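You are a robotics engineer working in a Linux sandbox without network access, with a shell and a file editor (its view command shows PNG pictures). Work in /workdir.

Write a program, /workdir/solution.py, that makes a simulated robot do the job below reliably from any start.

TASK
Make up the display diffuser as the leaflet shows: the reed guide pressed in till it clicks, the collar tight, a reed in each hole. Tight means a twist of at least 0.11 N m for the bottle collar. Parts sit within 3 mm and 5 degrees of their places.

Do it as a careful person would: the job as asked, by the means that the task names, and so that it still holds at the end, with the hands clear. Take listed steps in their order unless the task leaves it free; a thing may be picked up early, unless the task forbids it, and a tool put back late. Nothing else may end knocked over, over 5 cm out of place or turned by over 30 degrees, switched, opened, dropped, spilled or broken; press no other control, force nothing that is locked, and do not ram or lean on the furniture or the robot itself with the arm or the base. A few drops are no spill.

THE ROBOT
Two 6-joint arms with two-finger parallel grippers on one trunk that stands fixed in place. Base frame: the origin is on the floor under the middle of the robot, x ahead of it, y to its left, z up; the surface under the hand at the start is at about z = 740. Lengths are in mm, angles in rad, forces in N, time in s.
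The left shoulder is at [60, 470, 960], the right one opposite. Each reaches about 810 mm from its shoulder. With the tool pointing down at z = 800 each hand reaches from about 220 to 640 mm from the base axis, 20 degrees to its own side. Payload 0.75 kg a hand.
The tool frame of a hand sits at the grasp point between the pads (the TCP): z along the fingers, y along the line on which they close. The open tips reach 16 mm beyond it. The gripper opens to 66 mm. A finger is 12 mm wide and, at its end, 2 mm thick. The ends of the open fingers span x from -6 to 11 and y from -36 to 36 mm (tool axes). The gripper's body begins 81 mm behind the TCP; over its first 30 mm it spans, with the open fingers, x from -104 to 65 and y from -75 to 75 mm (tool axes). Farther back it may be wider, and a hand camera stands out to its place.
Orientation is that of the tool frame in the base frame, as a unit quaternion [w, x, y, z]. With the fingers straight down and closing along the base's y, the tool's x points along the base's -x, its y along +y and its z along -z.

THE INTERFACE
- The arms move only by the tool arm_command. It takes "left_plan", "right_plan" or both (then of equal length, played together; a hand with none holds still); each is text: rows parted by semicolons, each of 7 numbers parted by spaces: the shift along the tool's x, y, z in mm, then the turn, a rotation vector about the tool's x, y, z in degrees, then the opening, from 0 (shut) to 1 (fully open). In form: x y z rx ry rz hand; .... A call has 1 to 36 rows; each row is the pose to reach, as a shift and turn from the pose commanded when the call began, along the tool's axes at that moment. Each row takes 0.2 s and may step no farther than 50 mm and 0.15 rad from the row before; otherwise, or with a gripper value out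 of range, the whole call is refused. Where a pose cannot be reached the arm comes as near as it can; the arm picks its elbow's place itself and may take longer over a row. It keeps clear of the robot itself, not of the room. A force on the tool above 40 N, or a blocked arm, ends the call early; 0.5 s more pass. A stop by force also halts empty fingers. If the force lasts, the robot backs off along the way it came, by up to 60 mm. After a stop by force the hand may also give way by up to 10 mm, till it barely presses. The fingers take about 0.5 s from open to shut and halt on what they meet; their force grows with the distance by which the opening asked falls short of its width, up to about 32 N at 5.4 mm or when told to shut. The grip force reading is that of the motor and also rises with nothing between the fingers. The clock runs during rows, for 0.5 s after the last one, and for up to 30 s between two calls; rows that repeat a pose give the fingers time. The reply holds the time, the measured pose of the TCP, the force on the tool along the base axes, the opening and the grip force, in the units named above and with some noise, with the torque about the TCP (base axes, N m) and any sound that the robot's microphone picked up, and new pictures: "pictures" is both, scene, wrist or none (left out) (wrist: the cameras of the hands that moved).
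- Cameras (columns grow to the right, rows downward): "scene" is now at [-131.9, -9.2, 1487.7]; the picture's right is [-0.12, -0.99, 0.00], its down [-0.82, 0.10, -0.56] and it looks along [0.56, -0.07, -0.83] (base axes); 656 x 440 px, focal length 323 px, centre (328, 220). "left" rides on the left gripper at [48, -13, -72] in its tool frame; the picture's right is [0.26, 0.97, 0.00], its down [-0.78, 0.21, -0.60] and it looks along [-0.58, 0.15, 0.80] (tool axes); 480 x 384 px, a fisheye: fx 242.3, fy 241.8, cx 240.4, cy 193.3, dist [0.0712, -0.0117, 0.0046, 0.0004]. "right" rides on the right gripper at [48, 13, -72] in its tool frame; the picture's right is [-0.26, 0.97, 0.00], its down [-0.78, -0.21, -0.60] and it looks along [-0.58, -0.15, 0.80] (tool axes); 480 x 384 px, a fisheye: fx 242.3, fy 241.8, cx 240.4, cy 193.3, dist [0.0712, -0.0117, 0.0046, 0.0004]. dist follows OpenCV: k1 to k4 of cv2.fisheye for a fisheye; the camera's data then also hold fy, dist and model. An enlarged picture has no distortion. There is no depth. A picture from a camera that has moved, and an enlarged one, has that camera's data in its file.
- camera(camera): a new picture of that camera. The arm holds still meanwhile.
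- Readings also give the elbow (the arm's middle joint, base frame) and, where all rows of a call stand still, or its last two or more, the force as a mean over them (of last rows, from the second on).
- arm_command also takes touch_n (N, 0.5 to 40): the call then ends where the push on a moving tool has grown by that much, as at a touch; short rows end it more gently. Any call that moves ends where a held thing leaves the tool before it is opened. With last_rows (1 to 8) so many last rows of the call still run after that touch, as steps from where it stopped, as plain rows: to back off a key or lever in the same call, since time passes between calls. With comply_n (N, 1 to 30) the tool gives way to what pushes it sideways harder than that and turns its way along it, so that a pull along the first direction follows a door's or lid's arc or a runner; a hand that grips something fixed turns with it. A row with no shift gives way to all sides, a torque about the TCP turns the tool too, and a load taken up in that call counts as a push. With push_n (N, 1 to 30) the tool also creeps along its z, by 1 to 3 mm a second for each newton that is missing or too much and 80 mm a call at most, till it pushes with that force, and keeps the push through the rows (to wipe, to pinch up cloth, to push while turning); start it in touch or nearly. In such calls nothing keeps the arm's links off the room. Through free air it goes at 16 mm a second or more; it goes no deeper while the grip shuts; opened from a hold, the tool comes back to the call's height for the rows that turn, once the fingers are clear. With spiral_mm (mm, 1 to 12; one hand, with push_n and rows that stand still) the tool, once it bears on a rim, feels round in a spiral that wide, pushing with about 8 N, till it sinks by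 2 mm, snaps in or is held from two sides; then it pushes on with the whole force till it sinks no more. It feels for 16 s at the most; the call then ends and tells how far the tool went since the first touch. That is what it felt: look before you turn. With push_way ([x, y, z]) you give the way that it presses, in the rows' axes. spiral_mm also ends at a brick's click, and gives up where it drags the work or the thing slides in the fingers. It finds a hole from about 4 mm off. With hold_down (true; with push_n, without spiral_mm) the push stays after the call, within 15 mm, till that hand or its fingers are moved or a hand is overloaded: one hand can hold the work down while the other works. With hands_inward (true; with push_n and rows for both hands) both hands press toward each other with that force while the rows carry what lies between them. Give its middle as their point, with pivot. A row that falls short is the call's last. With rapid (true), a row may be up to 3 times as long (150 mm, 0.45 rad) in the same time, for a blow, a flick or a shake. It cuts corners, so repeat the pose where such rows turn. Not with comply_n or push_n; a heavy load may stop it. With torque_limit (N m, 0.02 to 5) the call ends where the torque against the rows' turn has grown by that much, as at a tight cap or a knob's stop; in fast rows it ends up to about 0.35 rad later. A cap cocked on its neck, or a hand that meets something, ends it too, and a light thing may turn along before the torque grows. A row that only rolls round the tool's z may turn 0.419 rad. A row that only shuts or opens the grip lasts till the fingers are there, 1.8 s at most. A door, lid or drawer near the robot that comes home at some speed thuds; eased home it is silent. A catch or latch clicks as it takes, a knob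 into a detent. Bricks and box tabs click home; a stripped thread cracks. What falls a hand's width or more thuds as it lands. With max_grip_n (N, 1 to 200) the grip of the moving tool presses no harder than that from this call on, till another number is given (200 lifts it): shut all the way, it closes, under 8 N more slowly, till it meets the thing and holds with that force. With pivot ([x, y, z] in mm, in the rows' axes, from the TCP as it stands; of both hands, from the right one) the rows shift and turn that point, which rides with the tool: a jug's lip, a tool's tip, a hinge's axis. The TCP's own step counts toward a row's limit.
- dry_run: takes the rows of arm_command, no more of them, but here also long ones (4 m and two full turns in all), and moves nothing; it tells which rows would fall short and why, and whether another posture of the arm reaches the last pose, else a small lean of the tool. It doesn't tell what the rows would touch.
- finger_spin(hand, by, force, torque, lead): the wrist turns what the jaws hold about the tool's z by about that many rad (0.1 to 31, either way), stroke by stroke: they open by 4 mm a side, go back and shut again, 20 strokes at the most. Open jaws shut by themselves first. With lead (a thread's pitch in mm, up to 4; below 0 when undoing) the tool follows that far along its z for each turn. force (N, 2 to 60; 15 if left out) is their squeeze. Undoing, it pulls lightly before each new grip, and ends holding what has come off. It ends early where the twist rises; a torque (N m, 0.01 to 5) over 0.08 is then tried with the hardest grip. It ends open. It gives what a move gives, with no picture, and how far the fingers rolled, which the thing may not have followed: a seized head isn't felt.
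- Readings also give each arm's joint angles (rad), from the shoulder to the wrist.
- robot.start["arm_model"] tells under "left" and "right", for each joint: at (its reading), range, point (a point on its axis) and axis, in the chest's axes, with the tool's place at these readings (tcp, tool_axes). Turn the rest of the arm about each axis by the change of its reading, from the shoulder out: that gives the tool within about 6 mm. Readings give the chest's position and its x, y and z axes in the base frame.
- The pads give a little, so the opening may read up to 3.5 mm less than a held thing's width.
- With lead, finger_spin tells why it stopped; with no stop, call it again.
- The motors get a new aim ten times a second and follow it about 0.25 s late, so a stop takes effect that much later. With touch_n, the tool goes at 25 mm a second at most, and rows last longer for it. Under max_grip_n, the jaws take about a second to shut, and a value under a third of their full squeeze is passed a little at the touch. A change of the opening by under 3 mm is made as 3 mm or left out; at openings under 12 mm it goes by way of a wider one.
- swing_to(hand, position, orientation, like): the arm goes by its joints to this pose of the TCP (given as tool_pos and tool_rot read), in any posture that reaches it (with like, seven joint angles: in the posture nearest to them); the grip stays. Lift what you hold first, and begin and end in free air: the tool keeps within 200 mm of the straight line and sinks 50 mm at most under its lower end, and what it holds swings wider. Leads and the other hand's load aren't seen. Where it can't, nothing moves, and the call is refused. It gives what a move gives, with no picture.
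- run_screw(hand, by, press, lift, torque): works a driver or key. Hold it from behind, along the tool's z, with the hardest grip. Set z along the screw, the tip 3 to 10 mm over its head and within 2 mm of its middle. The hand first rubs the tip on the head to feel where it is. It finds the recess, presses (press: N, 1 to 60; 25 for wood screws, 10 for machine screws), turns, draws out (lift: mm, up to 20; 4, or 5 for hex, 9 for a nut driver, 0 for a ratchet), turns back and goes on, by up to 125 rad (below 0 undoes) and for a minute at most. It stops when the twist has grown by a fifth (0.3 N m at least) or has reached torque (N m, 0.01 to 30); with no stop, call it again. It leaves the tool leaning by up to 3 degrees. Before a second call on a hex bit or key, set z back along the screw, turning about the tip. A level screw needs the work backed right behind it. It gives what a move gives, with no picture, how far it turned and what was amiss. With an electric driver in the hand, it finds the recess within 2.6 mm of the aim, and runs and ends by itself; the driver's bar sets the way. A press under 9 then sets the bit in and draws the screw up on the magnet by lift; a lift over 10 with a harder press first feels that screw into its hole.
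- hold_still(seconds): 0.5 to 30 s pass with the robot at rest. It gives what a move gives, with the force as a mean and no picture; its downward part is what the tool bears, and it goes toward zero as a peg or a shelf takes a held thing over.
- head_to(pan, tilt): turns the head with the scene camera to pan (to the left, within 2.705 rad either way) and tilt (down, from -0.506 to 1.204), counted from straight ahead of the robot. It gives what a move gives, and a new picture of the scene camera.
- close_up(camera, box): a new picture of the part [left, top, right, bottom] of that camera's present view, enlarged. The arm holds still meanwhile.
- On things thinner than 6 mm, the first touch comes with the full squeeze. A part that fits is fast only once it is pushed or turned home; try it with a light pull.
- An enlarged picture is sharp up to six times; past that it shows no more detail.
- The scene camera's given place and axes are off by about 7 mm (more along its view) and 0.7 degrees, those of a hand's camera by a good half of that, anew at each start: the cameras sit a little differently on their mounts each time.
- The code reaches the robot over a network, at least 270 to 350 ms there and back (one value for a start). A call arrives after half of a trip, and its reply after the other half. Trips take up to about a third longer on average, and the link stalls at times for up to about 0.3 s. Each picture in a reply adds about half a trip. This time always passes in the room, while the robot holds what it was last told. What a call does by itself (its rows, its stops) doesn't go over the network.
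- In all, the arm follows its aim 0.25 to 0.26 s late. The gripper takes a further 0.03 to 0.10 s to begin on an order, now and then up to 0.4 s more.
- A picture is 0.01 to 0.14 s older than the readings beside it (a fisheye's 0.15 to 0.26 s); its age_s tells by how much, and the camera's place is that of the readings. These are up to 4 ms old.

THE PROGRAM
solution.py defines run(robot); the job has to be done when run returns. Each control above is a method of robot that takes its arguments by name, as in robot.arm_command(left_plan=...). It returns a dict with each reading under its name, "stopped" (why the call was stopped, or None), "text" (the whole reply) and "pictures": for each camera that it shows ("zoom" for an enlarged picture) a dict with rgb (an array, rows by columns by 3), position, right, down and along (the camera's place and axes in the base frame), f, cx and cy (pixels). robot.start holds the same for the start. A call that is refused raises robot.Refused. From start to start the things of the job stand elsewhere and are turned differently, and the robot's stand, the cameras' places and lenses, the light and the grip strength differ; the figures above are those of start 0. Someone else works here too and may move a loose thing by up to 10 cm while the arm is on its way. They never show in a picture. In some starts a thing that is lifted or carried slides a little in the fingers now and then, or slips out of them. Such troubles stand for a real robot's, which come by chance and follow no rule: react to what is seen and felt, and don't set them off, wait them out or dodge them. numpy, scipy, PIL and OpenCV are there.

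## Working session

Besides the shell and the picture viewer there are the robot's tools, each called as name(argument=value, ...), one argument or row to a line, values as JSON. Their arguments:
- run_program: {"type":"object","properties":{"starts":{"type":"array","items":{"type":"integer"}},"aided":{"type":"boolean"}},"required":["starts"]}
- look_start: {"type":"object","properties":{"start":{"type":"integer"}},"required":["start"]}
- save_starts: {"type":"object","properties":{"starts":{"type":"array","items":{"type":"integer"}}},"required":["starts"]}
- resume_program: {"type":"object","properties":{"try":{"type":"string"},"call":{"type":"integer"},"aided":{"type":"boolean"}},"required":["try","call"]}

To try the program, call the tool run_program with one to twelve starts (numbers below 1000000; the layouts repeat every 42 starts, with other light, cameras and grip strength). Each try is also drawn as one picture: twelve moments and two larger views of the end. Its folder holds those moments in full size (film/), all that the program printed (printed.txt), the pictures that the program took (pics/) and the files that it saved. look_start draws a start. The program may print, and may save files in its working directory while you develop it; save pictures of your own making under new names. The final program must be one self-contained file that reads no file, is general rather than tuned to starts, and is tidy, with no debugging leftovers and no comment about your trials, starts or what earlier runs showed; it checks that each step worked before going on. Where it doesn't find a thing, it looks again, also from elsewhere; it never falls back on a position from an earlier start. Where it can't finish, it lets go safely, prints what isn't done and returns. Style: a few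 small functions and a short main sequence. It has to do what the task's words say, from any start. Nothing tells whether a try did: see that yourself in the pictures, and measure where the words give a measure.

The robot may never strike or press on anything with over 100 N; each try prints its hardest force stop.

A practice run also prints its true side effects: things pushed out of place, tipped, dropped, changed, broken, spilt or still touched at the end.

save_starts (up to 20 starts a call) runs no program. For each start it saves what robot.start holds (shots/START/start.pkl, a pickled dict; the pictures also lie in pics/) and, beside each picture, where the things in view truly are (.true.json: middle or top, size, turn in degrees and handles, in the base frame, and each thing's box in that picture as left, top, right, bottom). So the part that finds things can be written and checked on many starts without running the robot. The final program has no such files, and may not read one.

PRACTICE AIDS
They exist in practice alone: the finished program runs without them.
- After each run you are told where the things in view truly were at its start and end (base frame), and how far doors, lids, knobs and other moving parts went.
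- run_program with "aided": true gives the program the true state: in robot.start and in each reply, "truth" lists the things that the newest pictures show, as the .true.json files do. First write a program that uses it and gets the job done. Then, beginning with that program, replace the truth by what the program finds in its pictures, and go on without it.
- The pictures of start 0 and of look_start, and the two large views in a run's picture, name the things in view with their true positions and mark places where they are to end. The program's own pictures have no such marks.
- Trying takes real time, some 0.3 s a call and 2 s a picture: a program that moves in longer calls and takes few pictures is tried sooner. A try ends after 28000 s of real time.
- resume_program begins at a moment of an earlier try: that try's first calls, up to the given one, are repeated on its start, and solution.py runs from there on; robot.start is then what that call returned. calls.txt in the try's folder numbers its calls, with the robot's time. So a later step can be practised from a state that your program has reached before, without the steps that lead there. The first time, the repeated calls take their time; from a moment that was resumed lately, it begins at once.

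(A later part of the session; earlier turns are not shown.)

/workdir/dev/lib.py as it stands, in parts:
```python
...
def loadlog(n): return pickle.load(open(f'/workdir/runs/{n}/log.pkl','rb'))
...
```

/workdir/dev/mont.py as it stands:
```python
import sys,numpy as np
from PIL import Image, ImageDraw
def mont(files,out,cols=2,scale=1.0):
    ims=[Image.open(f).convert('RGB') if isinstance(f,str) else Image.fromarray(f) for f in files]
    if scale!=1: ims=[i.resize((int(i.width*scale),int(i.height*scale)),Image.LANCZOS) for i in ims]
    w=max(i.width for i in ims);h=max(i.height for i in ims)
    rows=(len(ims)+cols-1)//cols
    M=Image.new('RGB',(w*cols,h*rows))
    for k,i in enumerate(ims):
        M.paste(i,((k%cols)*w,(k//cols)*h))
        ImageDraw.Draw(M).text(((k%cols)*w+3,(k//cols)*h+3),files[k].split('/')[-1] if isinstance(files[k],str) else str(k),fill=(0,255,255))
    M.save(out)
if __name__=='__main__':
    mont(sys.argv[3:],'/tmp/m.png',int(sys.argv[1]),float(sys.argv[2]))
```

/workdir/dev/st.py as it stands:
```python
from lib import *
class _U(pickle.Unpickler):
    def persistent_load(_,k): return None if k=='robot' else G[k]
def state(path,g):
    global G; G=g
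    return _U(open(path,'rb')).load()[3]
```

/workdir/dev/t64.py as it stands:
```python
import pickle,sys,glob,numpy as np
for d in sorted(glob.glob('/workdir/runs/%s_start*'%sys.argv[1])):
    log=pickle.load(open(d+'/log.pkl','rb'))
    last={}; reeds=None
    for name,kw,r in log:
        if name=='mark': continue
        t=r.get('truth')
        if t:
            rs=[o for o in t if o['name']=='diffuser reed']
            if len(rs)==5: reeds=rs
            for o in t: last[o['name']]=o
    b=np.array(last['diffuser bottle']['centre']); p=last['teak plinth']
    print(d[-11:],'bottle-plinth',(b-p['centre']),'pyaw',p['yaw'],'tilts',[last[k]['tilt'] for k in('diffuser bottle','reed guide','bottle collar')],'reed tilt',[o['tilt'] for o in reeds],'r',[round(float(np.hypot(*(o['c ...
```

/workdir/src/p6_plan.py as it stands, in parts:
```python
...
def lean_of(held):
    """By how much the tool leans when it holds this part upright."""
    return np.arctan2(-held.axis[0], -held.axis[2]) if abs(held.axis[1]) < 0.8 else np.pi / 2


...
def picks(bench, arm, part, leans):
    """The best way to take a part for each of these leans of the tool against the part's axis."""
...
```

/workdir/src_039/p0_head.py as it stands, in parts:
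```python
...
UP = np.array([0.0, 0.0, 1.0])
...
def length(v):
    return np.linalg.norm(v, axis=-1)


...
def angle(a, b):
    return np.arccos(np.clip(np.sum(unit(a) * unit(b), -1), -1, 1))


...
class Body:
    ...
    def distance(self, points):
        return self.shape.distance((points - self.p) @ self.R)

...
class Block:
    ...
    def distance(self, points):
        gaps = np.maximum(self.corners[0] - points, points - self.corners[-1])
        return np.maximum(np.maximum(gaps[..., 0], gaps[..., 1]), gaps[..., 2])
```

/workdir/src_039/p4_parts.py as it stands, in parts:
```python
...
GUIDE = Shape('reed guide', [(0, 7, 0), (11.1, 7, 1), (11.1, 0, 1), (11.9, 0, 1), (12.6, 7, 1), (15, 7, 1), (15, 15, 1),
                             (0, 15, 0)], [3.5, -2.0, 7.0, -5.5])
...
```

run_program(
  starts=[20,21,22,23,24,25,26,27,28,29,30,31],
  aided=true,
)

```text
start 20: the program ran to its end; ended at 1502 s after 785 calls; force stops 0; side effects: none; picture: runs/049_start20/film.png
truly, at the start (base frame, mm): diffuser bottle middle [409.0, 130.0, 792.0], turned 165.0 degrees; diffuser reed middle [336.0, -240.0, 762.0], turned -180.0 degrees; diffuser reed middle [358.0, -240.0, 762.0], turned -180.0 degrees; diffuser reed middle [380.0, -240.0, 762.0], turned -180.0 degrees; diffuser reed middle [402.0, -240.0, 762.0], turned -180.0 degrees; diffuser reed middle [424.0, -240.0, 762.0], turned -180.0 degrees; reed guide middle [295.0, 100.0, 756.0], turned -70.0 degrees; bottle collar middle [487.0, 189.0, 758.0], turned -25.0 degrees; teak plinth middle [390.0, -30.0, 761.0], turned -90.0 degrees; diffuser parts board middle [380.0, -50.0, 751.0], turned -90.0 degrees; diffuser leaflet middle [696.0, -44.0, 873.0], turned -79.0 degrees
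truly, at the end (base frame, mm): diffuser bottle middle [389.0, -29.0, 798.0], turned -178.0 degrees; diffuser reed middle [396.0, -27.0, 860.0], turned 50.0 degrees; diffuser reed middle [390.0, -22.0, 860.0], turned 54.0 degrees; diffuser reed middle [395.0, -34.0, 860.0], turned 51.0 degrees; diffuser reed middle [383.0, -26.0, 860.0], turned 53.0 degrees; diffuser reed middle [386.0, -38.0, 860.0], turned 52.0 degrees; reed guide middle [389.0, -29.0, 842.0], turned -65.0 degrees; bottle collar middle [389.0, -29.0, 840.0], turned 170.0 degrees
t=1502 calls 785 survey 95; bottle 110; guide 118; collar 376; reed 139; reed 96; reed 117; reed 101; reed 98

start 21: the program ran to its end; ended at 1766 s after 884 calls; force stops 0; side effects: none; picture: runs/049_start21/film.png
truly, at the start (base frame, mm): diffuser bottle middle [599.0, -31.0, 768.0], turned -87.0 degrees; diffuser reed middle [386.0, -290.0, 762.0], turned -180.0 degrees; diffuser reed middle [408.0, -290.0, 762.0], turned -180.0 degrees; diffuser reed middle [430.0, -290.0, 762.0], turned -180.0 degrees; diffuser reed middle [452.0, -290.0, 762.0], turned -180.0 degrees; diffuser reed middle [474.0, -290.0, 762.0], turned -180.0 degrees; reed guide middle [478.0, 97.0, 756.0], turned -133.0 degrees; bottle collar middle [329.0, 125.0, 760.0], turned -80.0 degrees; teak plinth middle [440.0, -80.0, 761.0], turned -90.0 degrees; diffuser parts board middle [430.0, -100.0, 751.0], turned -90.0 degrees
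truly, at the end (base frame, mm): diffuser bottle middle [440.0, -81.0, 798.0], turned -106.0 degrees; diffuser reed middle [435.0, -86.0, 860.0], turned 45.0 degrees; diffuser reed middle [433.0, -74.0, 860.0], turned 47.0 degrees; diffuser reed middle [443.0, -87.0, 860.0], turned 44.0 degrees; diffuser reed middle [444.0, -72.0, 860.0], turned 46.0 degrees; diffuser reed middle [449.0, -80.0, 860.0], turned 45.0 degrees; reed guide middle [440.0, -81.0, 842.0], turned -162.0 degrees; bottle collar middle [440.0, -81.0, 840.0], turned 75.0 degrees
t581 Setback: the reed guide is no longer where it was
t=1766 calls 884 survey 109; bottle 201; guide 343; collar 287; reed 147; reed 97; reed 103; reed 107; reed 110

start 22: the program ran to its end; ended at 730 s after 311 calls; force stops 0; side effects: none; picture: runs/049_start22/film.png
truly, at the start (base frame, mm): diffuser bottle middle [466.0, 107.0, 792.0], turned -159.0 degrees; diffuser reed middle [436.0, -290.0, 762.0], turned -180.0 degrees; diffuser reed middle [458.0, -290.0, 762.0], turned -180.0 degrees; diffuser reed middle [480.0, -290.0, 762.0], turned -180.0 degrees; diffuser reed middle [502.0, -290.0, 762.0], turned -180.0 degrees; diffuser reed middle [524.0, -290.0, 762.0], turned -180.0 degrees; reed guide middle [590.0, -25.0, 748.0], turned 149.0 degrees; bottle collar middle [558.0, 144.0, 761.0], turned -61.0 degrees; diffuser parts board middle [480.0, -100.0, 751.0], turned -90.0 degrees; teak plinth middle [490.0, -80.0, 761.0], turned -90.0 degrees
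truly, at the end (base frame, mm): diffuser bottle middle [492.0, -79.0, 798.0], turned 153.0 degrees; diffuser reed middle [436.0, -290.0, 762.0], turned 180.0 degrees; diffuser reed middle [458.0, -290.0, 762.0], turned 180.0 degrees; diffuser reed middle [480.0, -290.0, 762.0], turned 180.0 degrees; diffuser reed middle [502.0, -290.0, 762.0], turned 180.0 degrees; diffuser reed middle [524.0, -290.0, 762.0], turned 180.0 degrees; reed guide middle [590.0, -25.0, 748.0], turned 149.0 degrees; bottle collar middle [558.0, 144.0, 761.0], turned -61.0 degrees
t531 Setback: no hand can take the reed guide
t567 Setback: no hand can take the reed guide
t603 Setback: no hand can take the reed guide
t640 Setback: no hand can take the reed guide
t675 Setback: no hand can take the reed guide
t711 Setback: no hand can take the reed guide
t730 Stopped: too many setbacks. Not done: the reed guide, the collar, a reed, a reed, a reed, a reed, a reed.
t=730 calls 311 survey 148; bottle 161

start 23: the program ran to its end; ended at 1715 s after 914 calls; force stops 0; side effects: none; picture: runs/049_start23/film.png
truly, at the start (base frame, mm): diffuser bottle middle [549.0, 147.0, 788.0], turned 121.0 degrees; diffuser reed middle [386.0, -240.0, 762.0], turned -180.0 degrees; diffuser reed middle [408.0, -240.0, 762.0], turned -180.0 degrees; diffuser reed middle [430.0, -240.0, 762.0], turned -180.0 degrees; diffuser reed middle [452.0, -240.0, 762.0], turned -180.0 degrees; diffuser reed middle [474.0, -240.0, 762.0], turned -180.0 degrees; reed guide middle [265.0, 125.0, 747.0], turned 153.0 degrees; bottle collar middle [395.0, 190.0, 761.0], turned -26.0 degrees; teak plinth middle [440.0, -30.0, 761.0], turned -90.0 degrees; diffuser parts board middle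 [430.0, -50.0, 751.0], turned -90.0 degrees
truly, at the end (base frame, mm): diffuser bottle middle [438.0, -32.0, 798.0], turned -65.0 degrees; diffuser reed middle [438.0, -39.0, 860.0], turned 50.0 degrees; diffuser reed middle [429.0, -30.0, 859.0], turned 49.0 degrees; diffuser reed middle [436.0, -22.0, 859.0], turned 53.0 degrees; diffuser reed middle [446.0, -34.0, 859.0], turned 42.0 degrees; diffuser reed middle [444.0, -24.0, 859.0], turned 37.0 degrees; reed guide middle [438.0, -32.0, 842.0], turned 21.0 degrees; bottle collar middle [438.0, -32.0, 840.0], turned 57.0 degrees
t=1715 calls 914 survey 95; bottle 183; guide 108; collar 550; reed 134; reed 102; reed 89; reed 89; reed 93

start 24: the program ran to its end; ended at 1735 s after 917 calls; force stops 0; side effects: none; picture: runs/049_start24/film.png
truly, at the start (base frame, mm): diffuser bottle middle [512.0, 111.0, 792.0], turned 29.0 degrees; diffuser reed middle [386.0, -240.0, 762.0], turned -180.0 degrees; diffuser reed middle [408.0, -240.0, 762.0], turned -180.0 degrees; diffuser reed middle [430.0, -240.0, 762.0], turned -180.0 degrees; diffuser reed middle [452.0, -240.0, 762.0], turned -180.0 degrees; diffuser reed middle [474.0, -240.0, 762.0], turned -180.0 degrees; reed guide middle [322.0, 105.0, 748.0], turned -56.0 degrees; bottle collar middle [322.0, 189.0, 758.0], turned 107.0 degrees; diffuser parts board middle [430.0, -50.0, 751.0], turned -90.0 degrees; teak plinth middle [440.0, -30.0, 761.0], turned -90.0 degrees
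truly, at the end (base frame, mm): diffuser bottle middle [436.0, -35.0, 798.0], turned -126.0 degrees; diffuser reed middle [443.0, -29.0, 860.0], turned 50.0 degrees; diffuser reed middle [445.0, -37.0, 860.0], turned 50.0 degrees; diffuser reed middle [432.0, -30.0, 860.0], turned 49.0 degrees; diffuser reed middle [426.0, -37.0, 860.0], turned 49.0 degrees; diffuser reed middle [434.0, -42.0, 860.0], turned 48.0 degrees; reed guide middle [436.0, -35.0, 842.0], turned -109.0 degrees; bottle collar middle [436.0, -35.0, 840.0], turned -137.0 degrees
t=1735 calls 917 survey 107; bottle 171; guide 126; collar 492; reed 126; reed 97; reed 147; reed 95; reed 101

start 25: the program ran to its end; ended at 1773 s after 921 calls; force stops 0; side effects: none; picture: runs/049_start25/film.png
truly, at the start (base frame, mm): diffuser bottle middle [462.0, 127.0, 792.0], turned -14.0 degrees; diffuser reed middle [386.0, -190.0, 762.0], turned -180.0 degrees; diffuser reed middle [408.0, -190.0, 762.0], turned -180.0 degrees; diffuser reed middle [430.0, -190.0, 762.0], turned -180.0 degrees; diffuser reed middle [452.0, -190.0, 762.0], turned -180.0 degrees; diffuser reed middle [474.0, -190.0, 762.0], turned -180.0 degrees; reed guide middle [535.0, 4.0, 752.0], turned -165.0 degrees; bottle collar middle [418.0, 211.0, 761.0], turned -84.0 degrees; diffuser parts board middle [430.0, 0.0, 751.0], turned -90.0 degrees; teak plinth middle [440.0, 20.0, 761.0], turned -90.0 degrees; diffuser leaflet middle [767.0, -106.0, 873.0], turned -91.0 degrees
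truly, at the end (base frame, mm): diffuser bottle middle [434.0, 27.0, 798.0], turned -78.0 degrees; diffuser reed middle [436.0, 37.0, 860.0], turned 54.0 degrees; diffuser reed middle [436.0, 18.0, 860.0], turned 53.0 degrees; diffuser reed middle [430.0, 22.0, 860.0], turned 54.0 degrees; diffuser reed middle [430.0, 32.0, 860.0], turned 55.0 degrees; diffuser reed middle [444.0, 29.0, 860.0], turned 52.0 degrees; reed guide middle [434.0, 27.0, 842.0], turned -161.0 degrees; bottle collar middle [434.0, 27.0, 840.0], turned 45.0 degrees
t370 Setback: the bottle has slid in the fingers
t788 Setback: the collar has slipped out of the fingers
t=1773 calls 921 survey 105; bottle 163; guide 244; collar 471; reed 126; reed 103; reed 94; reed 98; reed 104

start 26: the program ran to its end; ended at 1475 s after 765 calls; force stops 0; side effects: none; picture: runs/049_start26/film.png
truly, at the start (base frame, mm): diffuser bottle middle [520.0, 177.0, 792.0], turned 15.0 degrees; diffuser reed middle [386.0, -140.0, 762.0], turned -180.0 degrees; diffuser reed middle [408.0, -140.0, 762.0], turned -180.0 degrees; diffuser reed middle [430.0, -140.0, 762.0], turned -180.0 degrees; diffuser reed middle [452.0, -140.0, 762.0], turned -180.0 degrees; diffuser reed middle [474.0, -140.0, 762.0], turned -180.0 degrees; reed guide middle [539.0, 70.0, 748.0], turned -40.0 degrees; bottle collar middle [358.0, 268.0, 761.0], turned -121.0 degrees; teak plinth middle [440.0, 70.0, 761.0], turned -90.0 degrees; diffuser parts board middle [430.0, 50.0, 751.0], turned -90.0 degrees
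truly, at the end (base frame, mm): diffuser bottle middle [433.0, 77.0, 798.0], turned -67.0 degrees; diffuser reed middle [432.0, 86.0, 860.0], turned 55.0 degrees; diffuser reed middle [431.0, 67.0, 860.0], turned 56.0 degrees; diffuser reed middle [423.0, 75.0, 860.0], turned 56.0 degrees; diffuser reed middle [441.0, 72.0, 860.0], turned 54.0 degrees; diffuser reed middle [439.0, 83.0, 860.0], turned 53.0 degrees; reed guide middle [433.0, 77.0, 842.0], turned -127.0 degrees; bottle collar middle [433.0, 77.0, 840.0], turned -158.0 degrees
t=1474 calls 765 survey 113; bottle 141; guide 117; collar 312; reed 131; reed 123; reed 96; reed 98; reed 90

start 27: the program ran to its end; ended at 1538 s after 840 calls; force stops 0; side effects: none; picture: runs/049_start27/film.png
truly, at the start (base frame, mm): diffuser bottle middle [482.0, 77.0, 768.0], turned 71.0 degrees; diffuser reed middle [286.0, -240.0, 762.0], turned 180.0 degrees; diffuser reed middle [308.0, -240.0, 762.0], turned 180.0 degrees; diffuser reed middle [330.0, -240.0, 762.0], turned 180.0 degrees; diffuser reed middle [352.0, -240.0, 762.0], turned 180.0 degrees; diffuser reed middle [374.0, -240.0, 762.0], turned 180.0 degrees; reed guide middle [263.0, 116.0, 756.0], turned -95.0 degrees; bottle collar middle [206.0, 78.0, 752.0], turned -103.0 degrees; teak plinth middle [340.0, -30.0, 761.0], turned -90.0 degrees; diffuser parts board middle [330.0, -50.0, 751.0], turned -90.0 degrees; diffuser leaflet middle [650.0, -76.0, 873.0], turned -79.0 degrees
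truly, at the end (base frame, mm): diffuser bottle middle [338.0, -32.0, 798.0], turned 69.0 degrees; diffuser reed middle [331.0, -38.0, 860.0], turned 56.0 degrees; diffuser reed middle [341.0, -38.0, 860.0], turned 57.0 degrees; diffuser reed middle [330.0, -27.0, 860.0], turned 60.0 degrees; diffuser reed middle [345.0, -31.0, 860.0], turned 57.0 degrees; diffuser reed middle [340.0, -25.0, 860.0], turned 58.0 degrees; reed guide middle [338.0, -32.0, 842.0], turned -96.0 degrees; bottle collar middle [338.0, -32.0, 840.0], turned 17.0 degrees
t=1538 calls 840 survey 98; bottle 321; guide 115; collar 260; reed 119; reed 96; reed 87; reed 102; reed 96

start 28: the program ran to its end; ended at 1557 s after 822 calls; force stops 0; side effects: none; picture: runs/049_start28/film.png
truly, at the start (base frame, mm): diffuser bottle middle [377.0, 89.0, 792.0], turned 61.0 degrees; diffuser reed middle [286.0, -240.0, 762.0], turned -180.0 degrees; diffuser reed middle [308.0, -240.0, 762.0], turned -180.0 degrees; diffuser reed middle [330.0, -240.0, 762.0], turned -180.0 degrees; diffuser reed middle [352.0, -240.0, 762.0], turned -180.0 degrees; diffuser reed middle [374.0, -240.0, 762.0], turned -180.0 degrees; reed guide middle [241.0, 147.0, 756.0], turned -103.0 degrees; bottle collar middle [403.0, 173.0, 761.0], turned 112.0 degrees; teak plinth middle [340.0, -30.0, 761.0], turned -90.0 degrees; diffuser parts board middle [330.0, -50.0, 751.0], turned -90.0 degrees; diffuser leaflet middle [675.0, -128.0, 873.0], turned -91.0 degrees
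truly, at the end (base frame, mm): diffuser bottle middle [338.0, -32.0, 798.0], turned 100.0 degrees; diffuser reed middle [334.0, -37.0, 860.0], turned 56.0 degrees; diffuser reed middle [330.0, -27.0, 860.0], turned 58.0 degrees; diffuser reed middle [342.0, -41.0, 860.0], turned 56.0 degrees; diffuser reed middle [337.0, -26.0, 860.0], turned 58.0 degrees; diffuser reed middle [347.0, -28.0, 860.0], turned 55.0 degrees; reed guide middle [338.0, -32.0, 842.0], turned 68.0 degrees; bottle collar middle [338.0, -32.0, 840.0], turned -36.0 degrees
t=1557 calls 822 survey 96; bottle 106; guide 224; collar 373; reed 123; reed 94; reed 96; reed 90; reed 98

start 29: the program ran to its end; ended at 2053 s after 1001 calls; force stops 0; side effects: none; picture: runs/049_start29/film.png
truly, at the start (base frame, mm): diffuser bottle middle [469.0, 39.0, 792.0], turned 23.0 degrees; diffuser reed middle [336.0, -290.0, 762.0], turned -180.0 degrees; diffuser reed middle [358.0, -290.0, 762.0], turned -180.0 degrees; diffuser reed middle [380.0, -290.0, 762.0], turned -180.0 degrees; diffuser reed middle [402.0, -290.0, 762.0], turned -180.0 degrees; diffuser reed middle [424.0, -290.0, 762.0], turned -180.0 degrees; reed guide middle [470.0, -154.0, 756.0], turned 49.0 degrees; bottle collar middle [474.0, 116.0, 761.0], turned -164.0 degrees; teak plinth middle [390.0, -80.0, 761.0], turned -90.0 degrees; diffuser parts board middle [380.0, -100.0, 751.0], turned -90.0 degrees; diffuser leaflet middle [729.0, -147.0, 873.0], turned -98.0 degrees
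truly, at the end (base frame, mm): diffuser bottle middle [390.0, -81.0, 798.0], turned 70.0 degrees; diffuser reed middle [385.0, -85.0, 860.0], turned 50.0 degrees; diffuser reed middle [381.0, -76.0, 860.0], turned 49.0 degrees; diffuser reed middle [396.0, -87.0, 860.0], turned 47.0 degrees; diffuser reed middle [388.0, -74.0, 860.0], turned 48.0 degrees; diffuser reed middle [397.0, -80.0, 860.0], turned 47.0 degrees; reed guide middle [390.0, -81.0, 842.0], turned 143.0 degrees; bottle collar middle [390.0, -81.0, 840.0], turned 167.0 degrees
t846 Setback: the fingers have not got the reed guide
t=2053 calls 1001 survey 465; bottle 107; guide 283; collar 401; reed 128; reed 108; reed 102; reed 101; reed 108

start 30: the program ran to its end; ended at 1636 s after 863 calls; force stops 0; side effects: none; picture: runs/049_start30/film.png
truly, at the start (base frame, mm): diffuser bottle middle [518.0, -195.0, 792.0], turned -87.0 degrees; diffuser reed middle [386.0, -290.0, 762.0], turned 180.0 degrees; diffuser reed middle [408.0, -290.0, 762.0], turned 180.0 degrees; diffuser reed middle [430.0, -290.0, 762.0], turned 180.0 degrees; diffuser reed middle [452.0, -290.0, 762.0], turned 180.0 degrees; diffuser reed middle [474.0, -290.0, 762.0], turned 180.0 degrees; reed guide middle [496.0, 59.0, 756.0], turned -52.0 degrees; bottle collar middle [369.0, 111.0, 761.0], turned 55.0 degrees; teak plinth middle [440.0, -80.0, 761.0], turned -90.0 degrees; diffuser parts board middle [430.0, -100.0, 751.0], turned -90.0 degrees; diffuser leaflet middle [751.0, -100.0, 873.0], turned -99.0 degrees
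truly, at the end (base frame, mm): diffuser bottle middle [437.0, -83.0, 798.0], turned -14.0 degrees; diffuser reed middle [446.0, -80.0, 860.0], turned 46.0 degrees; diffuser reed middle [440.0, -74.0, 860.0], turned 47.0 degrees; diffuser reed middle [432.0, -79.0, 860.0], turned 47.0 degrees; diffuser reed middle [433.0, -89.0, 860.0], turned 46.0 degrees; diffuser reed middle [442.0, -91.0, 860.0], turned 45.0 degrees; reed guide middle [437.0, -83.0, 842.0], turned 133.0 degrees; bottle collar middle [437.0, -83.0, 840.0], turned -105.0 degrees
t=1636 calls 863 survey 100; bottle 116; guide 385; collar 262; reed 135; reed 102; reed 96; reed 90; reed 90

start 31: the program ran to its end; ended at 1509 s after 809 calls; force stops 0; side effects: none; picture: runs/049_start31/film.png
truly, at the start (base frame, mm): diffuser bottle middle [387.0, 133.0, 792.0], turned 48.0 degrees; diffuser reed middle [286.0, -190.0, 762.0], turned -180.0 degrees; diffuser reed middle [308.0, -190.0, 762.0], turned -180.0 degrees; diffuser reed middle [330.0, -190.0, 762.0], turned -180.0 degrees; diffuser reed middle [352.0, -190.0, 762.0], turned -180.0 degrees; diffuser reed middle [374.0, -190.0, 762.0], turned -180.0 degrees; reed guide middle [438.0, -11.0, 748.0], turned -63.0 degrees; bottle collar middle [415.0, 231.0, 761.0], turned -151.0 degrees; teak plinth middle [340.0, 20.0, 761.0], turned -90.0 degrees; diffuser parts board middle [330.0, 0.0, 751.0], turned -90.0 degrees; diffuser leaflet middle [680.0, -105.0, 873.0], turned -85.0 degrees
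truly, at the end (base frame, mm): diffuser bottle middle [340.0, 22.0, 798.0], turned -113.0 degrees; diffuser reed middle [330.0, 22.0, 860.0], turned 62.0 degrees; diffuser reed middle [340.0, 15.0, 860.0], turned 61.0 degrees; diffuser reed middle [334.0, 30.0, 860.0], turned 62.0 degrees; diffuser reed middle [346.0, 20.0, 860.0], turned 60.0 degrees; diffuser reed middle [345.0, 30.0, 860.0], turned 59.0 degrees; reed guide middle [340.0, 22.0, 842.0], turned 97.0 degrees; bottle collar middle [340.0, 22.0, 840.0], turned -152.0 degrees
t=1509 calls 809 survey 94; bottle 95; guide 230; collar 334; reed 126; reed 107; reed 82; reed 95; reed 90
```

```bash
cd /workdir/dev; python3 t76.py 049 | head -11; python3 t64.py 049; grep -E "STEP|= locate| take\(|put_down\(|PRINT" ../runs/049_start22/trace.txt | cut -c1-200 | head -24
```

```text
55 std [1.17 0.77 0.73 1.67 1.61 0.83 2.86 7.73 5.64] mean [ 1.47  7.55  7.06 -0.94 -0.12 -0.03 -0.65  0.15  0.4 ]
corr r0 vs drift out 0.539025403544498 [0.23 7.28] resid 0.6110333571112315
tilt r_start r0 | out tang out_after_feel | dq0 dq3 dq5
049_start23 r   9.0   8.0   7.1  -3.9  -2.2  -1.3   0.0  -3.0  -5.0
049_start20 r   2.0   8.1   8.5   1.0  -3.3   0.3  -1.0   3.0   5.0
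049_start20 r   2.0   9.1   8.2  -2.4  -0.3  -1.7   0.0   0.0   1.0
049_start20 r   2.0   8.5   7.1  -4.0   1.8  -0.2 -11.0 -16.0  14.0
049_start21 r   2.0   7.6   6.3  -1.6   0.7  -1.4   0.0   7.0  -7.0
049_start23 r   2.0   8.2   7.3  -0.9   2.7   0.1   2.0 -10.0   1.0
049_start24 r   2.0   6.3   7.6   1.1  -1.3   0.6  -2.0  10.0  -1.0
049_start25 r   2.0   7.0   7.0  -1.1  -0.6   0.5   0.0  12.0   2.0
049_start20 bottle-plinth [-1.  0. 37.] pyaw -91.0 tilts [0, 0, 0] reed tilt [2, 2, 0, 2, 1] r [7.3, 7.1, 7.8, 6.7, 9.5]
049_start21 bottle-plinth [ 0. -1. 37.] pyaw -91.0 tilts [0, 0, 0] reed tilt [1, 1, 1, 2, 2] r [7.1, 9.9, 6.7, 9.8, 9.1]
049_start22 bottle-plinth [ 1.  0. 37.] pyaw -90.0 tilts [0, 4, 0] reed tilt [90, 90, 90, 90, 90] r [218.3, 213.7, 211.3, 211.2, 213.4]
049_start23 bottle-plinth [ 1.  0. 37.] pyaw -91.0 tilts [0, 0, 0] reed tilt [1, 9, 8, 7, 9] r [7.0, 9.2, 10.2, 8.2, 10.0]
049_start24 bottle-plinth [ 1.  0. 37.] pyaw -91.0 tilts [0, 0, 0] reed tilt [1, 2, 0, 1, 1] r [9.2, 9.2, 6.4, 10.2, 7.3]
049_start25 bottle-plinth [-1.  0. 37.] pyaw -91.0 tilts [0, 0, 0] reed tilt [1, 2, 1, 2, 2] r [10.2, 9.2, 6.4, 6.4, 10.2]
049_start26 bottle-plinth [ 0.  1. 37.] pyaw -91.0 tilts [0, 0, 0] reed tilt [2, 2, 2, 2, 1] r [9.1, 10.2, 10.2, 9.4, 8.5]
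049_start27 bottle-plinth [-1.  0. 37.] pyaw -91.0 tilts [0, 0, 0] reed tilt [2, 1, 2, 2, 2] r [9.2, 6.7, 9.4, 7.1, 7.3]
049_start28 bottle-plinth [ 0. -1. 37.] pyaw -91.0 tilts [0, 0, 0] reed tilt [1, 2, 2, 1, 1] r [6.4, 9.4, 9.8, 6.1, 9.8]
049_start29 bottle-plinth [ 0. -1. 37.] pyaw -91.0 tilts [0, 0, 0] reed tilt [2, 2, 1, 1, 1] r [6.4, 10.3, 8.5, 7.3, 7.1]
049_start30 bottle-plinth [ 0. -1. 37.] pyaw -91.0 tilts [0, 0, 0] reed tilt [1, 1, 1, 1, 2] r [9.5, 9.5, 6.4, 7.2, 9.4]
049_start31 bottle-plinth [ 1.  0. 37.] pyaw -91.0 tilts [0, 0, 0] reed tilt [2, 2, 2, 1, 2] r [10.0, 7.0, 10.0, 6.3, 9.4]
  94  221.6 STEP survey
 106  257.0 = locate bottle@[466.7 107.7 792.4] tilt 0.5 m3.8 s0.72 n203
 134  335.5 = locate reed guide@[589.1 -24.2 749.4] tilt 4.1 m3.5 s0.73 n86
 147  369.2 = locate collar@[558.8 144.3 762.7] tilt 0.2 m5.9 s0.70 n190
 147  369.2 STEP seat_bottle
 147  369.2  = locate bottle@[466.7 107.7 792.4] tilt 0.5 m3.8 s0.72 n203
 147  369.2  take(pick(left cost 0.1 lean 5 grip -8.0), bottle@[466.7 107.7 792.4] tilt 0.5 m3.8 s0.72 n203)
 164  396.0  put_down(left, right)
 188  446.2  = locate bottle@[341.4  -3.1 783. ] tilt 0.5 m4.1 s0.67 n204
 188  446.2  take(pick(right cost 0.2 lean 10 grip -8.0), bottle@[341.4  -3.1 783. ] tilt 0.5 m4.1 s0.67 n204)
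 244  530.6 STEP seat_guide
 244  530.6 = locate reed guide@[589.1 -24.2 749.4] tilt 4.1 m3.5 s0.73 n86
 244  530.6  = locate reed guide@[589.1 -24.2 749.4] tilt 4.1 m3.5 s0.73 n86
 244  530.6 PRINT Setback: no hand can take the reed guide
 257  566.8 = locate reed guide@[589.8 -24.3 749.8] tilt 4.2 m3.9 s0.80 n91
 257  566.8  = locate reed guide@[589.8 -24.3 749.8] tilt 4.2 m3.9 s0.80 n91
 257  566.8 PRINT Setback: no hand can take the reed guide
 269  603.4 = locate reed guide@[589.8 -24.  749.8] tilt 4.3 m3.9 s0.81 n91
 269  603.4  = locate reed guide@[589.8 -24.  749.8] tilt 4.3 m3.9 s0.81 n91
 269  603.4 PRINT Setback: no hand can take the reed guide
 281  639.5 = locate reed guide@[589.9 -24.  749.8] tilt 4.2 m3.8 s0.81 n91
 281  639.5  = locate reed guide@[589.9 -24.  749.8] tilt 4.2 m3.8 s0.81 n91
 281  639.5 PRINT Setback: no hand can take the reed guide
 293  675.0 = locate reed guide@[589.8 -24.1 750.1] tilt 4.2 m4.0 s0.81 n91
```

View /workdir/runs/049_start22/film.png

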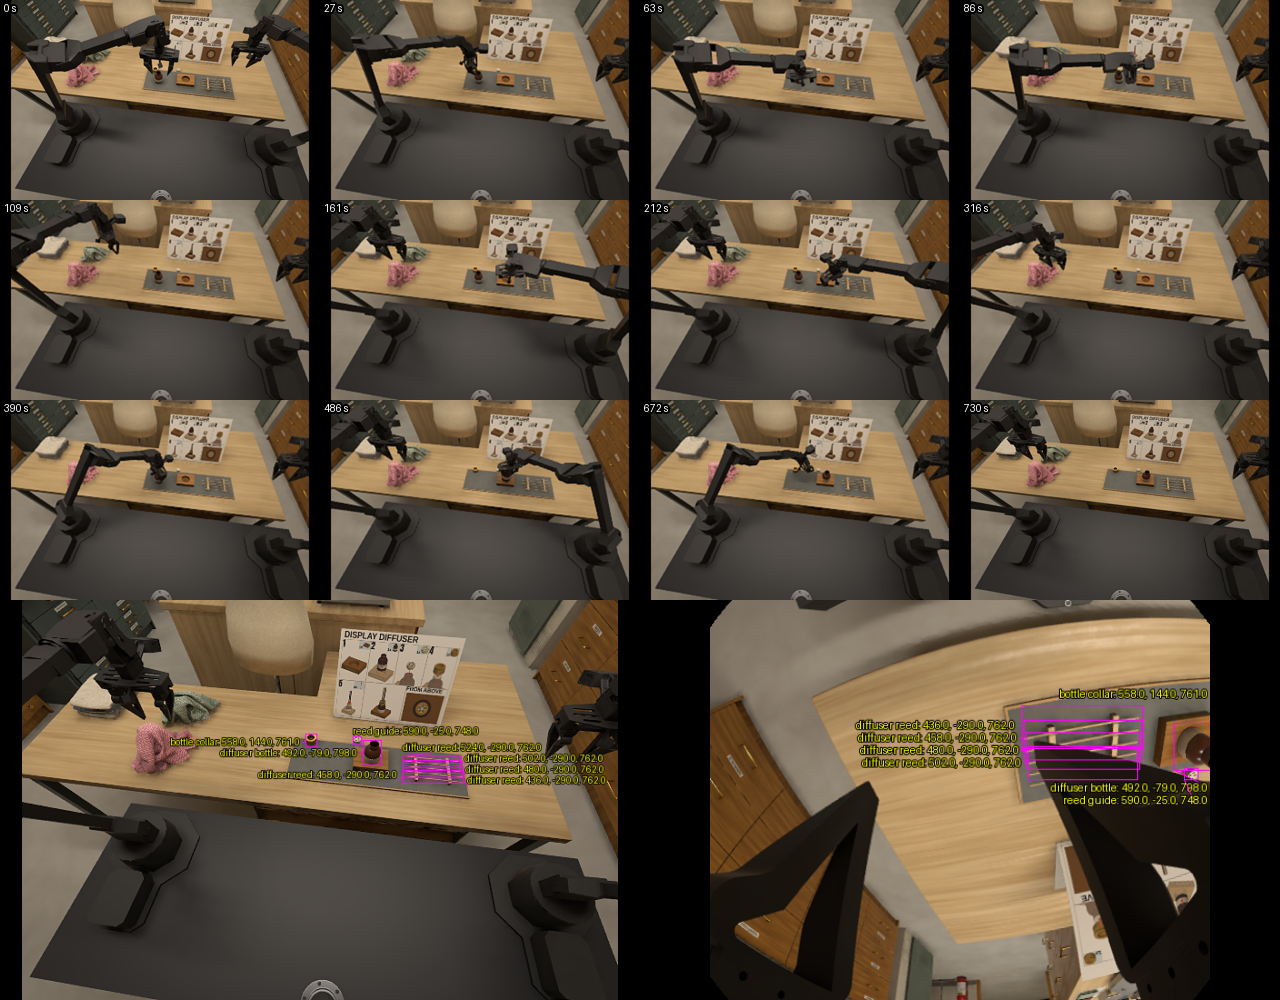

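```bash
cd /workdir/dev; cat > t80.py <<'E'
from lib import *
L=loadlog(sys.argv[1]); prev=None
for k,kw,r in L:
    if k=='mark' or not r.get('truth'): continue
    t=r['truth']; b=next((np.array(o['centre']) for o in t if o['name']=='diffuser bottle'),None)
    rs=[o for o in t if o['name']=='diffuser reed' and o['tilt']<45]
    if not rs or b is None: continue
    s=' | '.join('%s t%d'%(np.int32(np.array(o['centre'])-b*[1,1,0]),o['tilt']) for o in rs if o['centre'][2]<900)
    if s!=prev: print(r['n'],'%.0f'%r['time'],k[:8],np.round(r['right_tool_pos']),'w%.0f'%r['right_gripper_width'],s)
    prev=s
E
python3 t80.py 049_start23; grep -E "stand_reed\(|poise|went|grip\(right, 14" ../runs/049_start23/trace.txt | tail -32 | cut -c1-170
```

```text
665 1260 arm_comm [393. -96. 986.] w2 
694 1310 arm_comm [462. -50. 954.] w3 [  5   3 873] t1
695 1311 arm_comm [461. -50. 954.] w14 [  6   3 860] t1
750 1412 arm_comm [464. -56. 957.] w3 [  6  -4 876] t0 | [  6   3 860] t1
751 1413 arm_comm [465. -56. 956.] w14 [  7  -7 860] t2 | [  4   5 860] t2
752 1415 arm_comm [456. -62. 977.] w14 [  8  -4 860] t1 | [  6   7 860] t2
799 1496 arm_comm [455. -46. 982.] w3 [  9  -4 860] t1 | [  6   7 860] t2
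800 1501 arm_comm [456. -47. 956.] w3 [ -3   6 875] t1 | [  9  -4 860] t1 | [  6   7 860] t2
801 1502 arm_comm [456. -47. 955.] w14 [ -4   5 860] t1 | [  9  -4 860] t1 | [  6   7 860] t2
822 1538 arm_comm [ 385. -339.  811.] w2 [ -4   5 860] t1 | [  8  -4 860] t1 | [  6   7 860] t2
850 1590 arm_comm [457. -58. 955.] w3 [ -2  -7 874] t0 | [ -4   5 860] t1 | [  8  -4 860] t1 | [  6   7 860] t2
851 1591 arm_comm [457. -58. 955.] w14 [ -4  -9 860] t2 | [ -5   8 860] t1 | [  8  -4 860] t1 | [  6   7 860] t2
872 1628 arm_comm [ 409. -339.  772.] w2 [ -4  -9 860] t2 | [ -5   8 860] t1 | [  9  -4 860] t1 | [  6   7 860] t2
901 1678 arm_comm [450. -51. 982.] w3 [ -4  -9 860] t2 | [ -5   8 860] t1 | [  8  -4 860] t1 | [  6   7 860] t2
902 1682 arm_comm [451. -50. 959.] w3 [ -4  -9 860] t2 | [ -7   1 879] t0 | [ -5   8 860] t1 | [  9  -4 860] t1 | [  6   7 860] t2
903 1684 arm_comm [452. -51. 959.] w14 [ -2 -10 860] t2 | [-10  -3 860] t2 | [ -4   5 860] t2 | [  7  -7 860] t3 | [  6   2 860] t2
904 1686 arm_comm [447. -59. 976.] w14 [  0  -7 860] t1 | [ -9   2 859] t9 | [ -2  10 859] t8 | [  8  -2 859] t7 | [  6   8 859] t9
 613 1159.0   poise right tries 1 miss [ 0.55 -0.26 -0.3 ] F [-2.1 -2.   1.2] q [ 0.79  0.97  0.68  0.14  1.54 -1.17]
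 618 1164.6    went [ 0.56  0.74 -6.28] F [1.6 1.2 1.2] w 56.7
 656 1242.0    poise right tries 1 miss [-0.07  0.87  0.05] F [-1.3 -0.3  0.8] q [0.29 0.61 1.66 0.05 0.96 1.84]
 660 1246.2     went [-0.63 -0.28 -6.66] F [-2.6 -0.4  1.5] w 17.7
 663 1250.6 stand_reed(right, left, holes@[438.4 -32.1 850.5] tilt 0.0 m10.1 s0.52 n595, [8.5 0.  0. ])
 677 1284.3  poise right tries 6 miss [-0.68 -0.36 -0.37] F [1.1 1.4 2.1] q [ 0.82  0.3   1.93  0.05 -0.58 -0.02]
 692 1300.1   went [ -0.24   0.15 -21.42] F [0.2 0.2 2.2] w 2.2
 695 1311.0  grip(right, 14) -> 
 709 1339.3    poise right tries 1 miss [0.88 0.23 0.07] F [ 0.  -0.5  0.8] q [0.31 0.56 1.75 0.05 0.91 1.85]
 714 1344.5     went [-0.72 -0.07 -7.32] F [-2.2 -1.2  1.1] w 18.0
 717 1348.9 stand_reed(right, left, holes@[438.2 -32.1 850.5] tilt 0.0 m10.1 s0.52 n595, [ 2.6 -8.1  0. ])
 733 1386.4  poise right tries 8 miss [ 0.7  -0.28 -0.11] F [-0.1  0.   2.6] q [ 0.81  0.29  1.94  0.05 -0.6  -0.02]
 748 1402.3   went [ -0.46   0.9  -22.12] F [-0.2  0.2  2.2] w 2.2
 751 1413.0  grip(right, 14) -> 
 765 1441.0    poise right tries 1 miss [-0.41 -0.58 -0.54] F [-1.5 -1.5  1.5] q [0.32 0.51 1.85 0.05 0.86 1.86]
 769 1445.2     went [-0.86  0.06 -6.32] F [-1.8 -1.6  2. ] w 18.0
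 772 1449.6 stand_reed(right, left, holes@[438.3 -32.1 850.5] tilt 0.0 m10.1 s0.52 n595, [2.6 8.1 0. ])
 782 1474.2  poise right tries 2 miss [-0.38  0.38 -0.56] F [0.7 0.5 1.4] q [ 0.83  0.29  1.94  0.04 -0.59 -0.01]
 798 1491.3   went [  1.31  -0.71 -21.82] F [0.8 1.1 2.2] w 2.2
 801 1502.0  grip(right, 14) -> 
 815 1529.8    poise right tries 1 miss [-0.5  -0.07 -0.25] F [-1.2 -0.7  1.4] q [0.36 0.42 2.03 0.05 0.77 1.9 ]
 819 1534.0     went [ 0.01 -0.02 -6.12] F [-1.4 -0.9  1.1] w 18.0
 822 1538.5 stand_reed(right, left, holes@[437.2 -32.2 850.5] tilt 0.0 m10.1 s0.52 n595, [-6.9 -5.   0. ])
 833 1564.8  poise right tries 3 miss [ 0.13 -0.47 -0.32] F [ 1.  -0.8  2. ] q [ 0.82  0.26  1.98  0.06 -0.6  -0.02]
 848 1580.6   went [ -0.75   0.86 -22.09] F [0.5 0.8 2. ] w 2.2
 851 1591.4  grip(right, 14) -> 
 866 1621.0    poise right tries 2 miss [-0.41  0.35 -0.28] F [-2.5 -0.9  0.7] q [0.34 0.47 1.95 0.05 0.81 1.89]
 871 1626.3     went [ 0.31  0.07 -6.62] F [-2.4 -0.7  1.4] w 18.0
 874 1630.7 stand_reed(right, left, holes@[437.1 -32.2 850.5] tilt 0.0 m10.1 s0.52 n595, [-6.9  5.   0. ])
 885 1657.1  poise right tries 3 miss [ 0.12  0.41 -0.36] F [0.3 1.1 1.8] q [ 0.83  0.27  1.97  0.05 -0.61 -0.02]
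 900 1673.1   went [  0.7   -0.65 -21.92] F [0.8 0.8 1.8] w 2.2
 903 1683.9  grip(right, 14) -> 
```

```bash
cd /workdir/dev; cat > t81.py <<'E'
from lib import *
import st, lib
for n in (147,244):
    bench=st.state('/workdir/runs/049_start22/state_%d.pkl'%n,vars(lib))
    part=bench.parts[GUIDE]; print(n,part.p,part.axis,[length((part.p-a.base)[:2]) for a in bench.arms],bench.leaflet.p, bench.felt.distance(part.p))
    leans=[l for l in np.radians(np.arange(-175,181,5)) if abs(abs(l)-angle(part.axis,UP))<1.1]
    for a in bench.arms: print(a.name,[(round(k.cost,1),round(np.degrees(lean_of(k.held))),k.R[:,2].round(2).tolist()) for k in sorted(picks(bench,a,part,leans),key=lambda k:k.cost)[:4]])
E
python3 t81.py
```

```text
147 [579.06 -34.17 749.44] [0.07 0.   1.  ] [np.float64(730.4742316687488), np.float64(690.1166006525194)] [ 701.66 -141.    739.99] 14.063570582824923
left []
right [(np.float64(4.4), 40, [0.56, 0.2, -0.81]), (np.float64(4.8), -35, [0.46, 0.24, -0.85]), (np.float64(8.1), 35, [0.46, 0.24, -0.85]), (np.float64(33.0), 45, [0.64, 0.13, -0.76])]
244 [579.06 -34.17 749.44] [0.07 0.   1.  ] [np.float64(730.4742316687488), np.float64(690.1070840072142)] [ 701.66 -141.    739.99] 14.063570582824923
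left []
right []
```

```bash
cd /workdir/dev; sed -n 1,130p ../src/p1_view.py; sed -n 30,60p lib.py
```

```text
# ---------------------------------------------------------------- pictures

class View:
    """A picture with the place p and the axes R of its camera."""

    def __init__(self, picture):
        self.p = np.array(picture['position'], float)
        axes = np.column_stack([picture['right'], picture['down'], picture['along']])
        self.R = Rotation.from_matrix(axes).as_matrix()
        self.f = np.array([picture['f'], picture.get('fy', picture['f'])])
        self.c = np.array([picture['cx'], picture['cy']]) - 0.5
        self.fisheye = np.r_[1, picture['dist']][::-1] if picture.get('model') == 'fisheye' else None
        self.rgb = picture['rgb']
        self.size = np.array(self.rgb.shape[1::-1])
        self.tone = cv2.GaussianBlur(np.sqrt(self.rgb.astype(np.float32) + 4), (0, 0), 0.7)
        self.hidden = np.zeros(self.rgb.shape[:2], np.uint8)

    def without_robot(self):
        """Leave out what is as dark as the robot."""
        bright = cv2.blur(self.rgb.max(2), (3, 3))
        self.hidden = cv2.dilate(np.uint8(bright < 0.24 * np.percentile(bright, 90)), np.ones((5, 5)))
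        return self

    def without(self, solids):
        """The view with the outlines of these convex solids left out."""
        view = copy.copy(self)
        view.hidden = self.hidden.copy()
        for points in solids:
            points = points[(points - self.p) @ self.R[:, 2] > 8]
            if len(points):
                outline = cv2.convexHull(np.int32(np.clip(self.project(points), -9999, 9999)))
                cv2.fillConvexPoly(view.hidden, outline, 1)
                cv2.polylines(view.hidden, [outline], True, 1, 7)
        return view

    def in_warmth(self):
        """The view with edges only where warm colours meet cold ones."""
        view = copy.copy(self)
        view.tone = np.dstack([5 * self.warmth()] * 3)
        return view

    def warmth(self):
        red, _, blue = cv2.split(cv2.GaussianBlur(self.rgb.astype(np.float32), (0, 0), 1))
        return (red - blue) / (red + blue + 40)

    def placed(self, p, R):
        view = copy.copy(self)
        view.p, view.R = p, R
        return view

    def project(self, points):
        c = (points - self.p) @ self.R
        if self.fisheye is None:
            return c[..., :2] / np.maximum(c[..., 2:], 1e-3) * self.f + self.c
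        off = np.arctan2(length(c[..., :2]), c[..., 2])
        return unit(c[..., :2]) * (off * np.polyval(self.fisheye, off ** 2))[..., None] * self.f + self.c

    def ray(self, pixels):
        m = (np.asarray(pixels, float) - self.c) / self.f
        off = np.arctan(length(m))
        for _ in range(0 if self.fisheye is None else 8):
            off = length(m) / np.polyval(self.fisheye, off ** 2)
        return np.concatenate([unit(m) * np.sin(off)[..., None], np.cos(off)[..., None]], -1) @ self.R.T

    def on_level(self, pixels, z):
        rays = self.ray(pixels)
        return self.p + rays * ((z - self.p[2]) / rays[..., 2:])

    def sample(self, image, pixels):
        flat = np.clip(pixels.reshape(-1, 2), -9, 9999).astype(np.float32)
        grid = np.resize(flat, (len(flat) // 512 + 1, 512, 2))
        values = cv2.remap(image, grid, None, cv2.INTER_LINEAR, borderMode=cv2.BORDER_REPLICATE)
        return values.reshape(-1, *image.shape[2:])[:len(flat)].reshape(*pixels.shape[:-1], *image.shape[2:])

    def shows(self, pixels):
        inside = np.all((pixels > 2) & (pixels < self.size - 3), -1)
        return inside & (self.sample(self.hidden, pixels) == 0)

    def normals(self, points, tangents):
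        pixels = self.project(points)
        along = unit(self.project(points + 0.1 * tangents) - pixels)
        return pixels, along[..., ::-1] * [-1, 1]

    def nearest_edges(self, pixels, normals, reach):
        """How far along its normal the picture's edge lies from each pixel, and that edge's strength."""
        steps = np.arange(-reach - 1, reach + 1.01, 0.5)
        across = pixels[:, None] + steps[:, None] * normals[:, None]
        aside = normals[:, None, ::-1] * [1, -1]
        profile = sum(self.sample(self.tone, across + k * aside) for k in (-1, 0, 1)) / 3
        slope = length(profile[:, 2:] - profile[:, :-2])
        before, here, after = slope[:, :-2], slope[:, 1:-1], slope[:, 2:]
        merit = np.minimum(here, 1 + 0.1 * here) * np.exp(-0.5 * (steps[2:-2] / reach) ** 2)
        merit *= (here >= before) & (here >= after)
        best = np.arange(len(pixels)), merit.argmax(1)
        bend = np.minimum(before[best] - 2 * here[best] + after[best], -1e-6)
        shift = steps[2:-2][best[1]] + 0.25 * (before[best] - after[best]) / bend
        return shift, here[best] * (merit[best] > 0)


def close_up(robot, camera, view, around, radius):
    """An enlarged picture of a ball round a point, from the camera whose whole picture is placed like view."""
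    half = np.clip(view.f[0] * radius / length(around - view.p), 30, view.size[1] / 2 - 1) * np.array([1, 1])
    middle = np.clip(view.project(around), half, view.size - half)
    box = np.rint(np.r_[middle - half, middle + half]).astype(int).tolist()
    return View(robot.close_up(camera=camera, box=box)['pictures']['zoom'])


Fit = namedtuple('Fit', 'p R support allround count weight')
ANY_AXES = [frame(np.cos(tilt) * UP + np.sin(tilt) * heading(way)) for tilt in np.radians(np.arange(0, 181, 15))
            for way in np.linspace(0, 2 * np.pi, max(1, round(24 * np.sin(tilt))), endpoint=False)]


def fit_edges(views, edges, p, R, spread, reaches, faint=0.25):
    """Move a body from the pose (p, R) until its edges lie on those of the pictures.

    edges(eye) gives their points and tangents in the body's own frame; spread is how far off each
    part of the pose may be, and reaches how many pixels away the edges are looked for, round by round.
    The fit's support is the share of the edges that were met, and allround that share in the worst direction.
    """
    spread, moved = np.array(spread, float), np.zeros(6)
    for reach in reaches:
        pieces = []
        for view in views:
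            points, tangents = edges((view.p - p) @ R)
            points = points @ R.T
            pixels, normals = view.normals(p + points, tangents @ R.T)
            shift, strength = view.nearest_edges(pixels, normals, reach)
            push = np.sum((view.project(p + points + 0.01 * np.eye(3)[:, None]) - pixels) * normals, -1).T / 0.01
            columns = -shift, np.hstack([push, np.cross(points, push)]) * spread, strength > faint, normals
        else:
            for u in P: cv2.circle(im,tuple(u),2,COL[k%7],-1)
    cv2.putText(im,title,(60,14),0,.45,(0,0,0)); return im
def views_of(run):
    log=loadlog(run); out=[]; T=None; B=None
    for n,kw,r in log:
        if n=='mark' and kw['tag']=='view':
            v=View(list(log[r['index']][2]['pictures'].values())[0]).placed(r['p'],r['R']); v.kind=r['kind']; v.cam=r['cam']; v.solids=r['solids']; out.append(v)
        if n=='mark' and kw['tag']=='truth': T=r['truth']
        if n=='mark' and kw['tag']=='board': B=r
    b=Board(B['centre'][:2],np.arctan2(B['R'][1,0],B['R'][0,0])); shift=np.r_[b.centre[:2]-T['diffuser parts board']['centre'][:2],0]
    return out,T,b,shift
def state(run,n=None):
    G=globals()
    class U(pickle.Unpickler):
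        def persistent_load(_,k): return None if k=='robot' else G[k]
    fs=sorted(glob.glob(f'/workdir/runs/{run}/state_*.pkl'),key=lambda f:int(f.split('_')[-1][:-4]))
    if n is not None: fs=[f for f in fs if int(f.split('_')[-1][:-4])<=n]
    return U(open(fs[-1],'rb')).load()[3]
def view_of(log,n):
    r=next(r for k,kw,r in log if k!='mark' and r['n']==n); pic=list(r['pictures'].values())[0]
    return View(dict(pic,rgb=cv2.imdecode(pic['rgb'],1)))
def fit_views(log,m):
    out=[]
    for n,p,R,hid in m['views']:
        v=view_of(log,n).placed(p,R); v.hidden=np.unpackbits(hid)[:v.hidden.size].reshape(v.hidden.shape); out.append(v)
    return out
def fits(log,who=None): return [r for k,kw,r in log if k=='mark' and kw['tag']=='fit' and who in(None,r['who'])]
```

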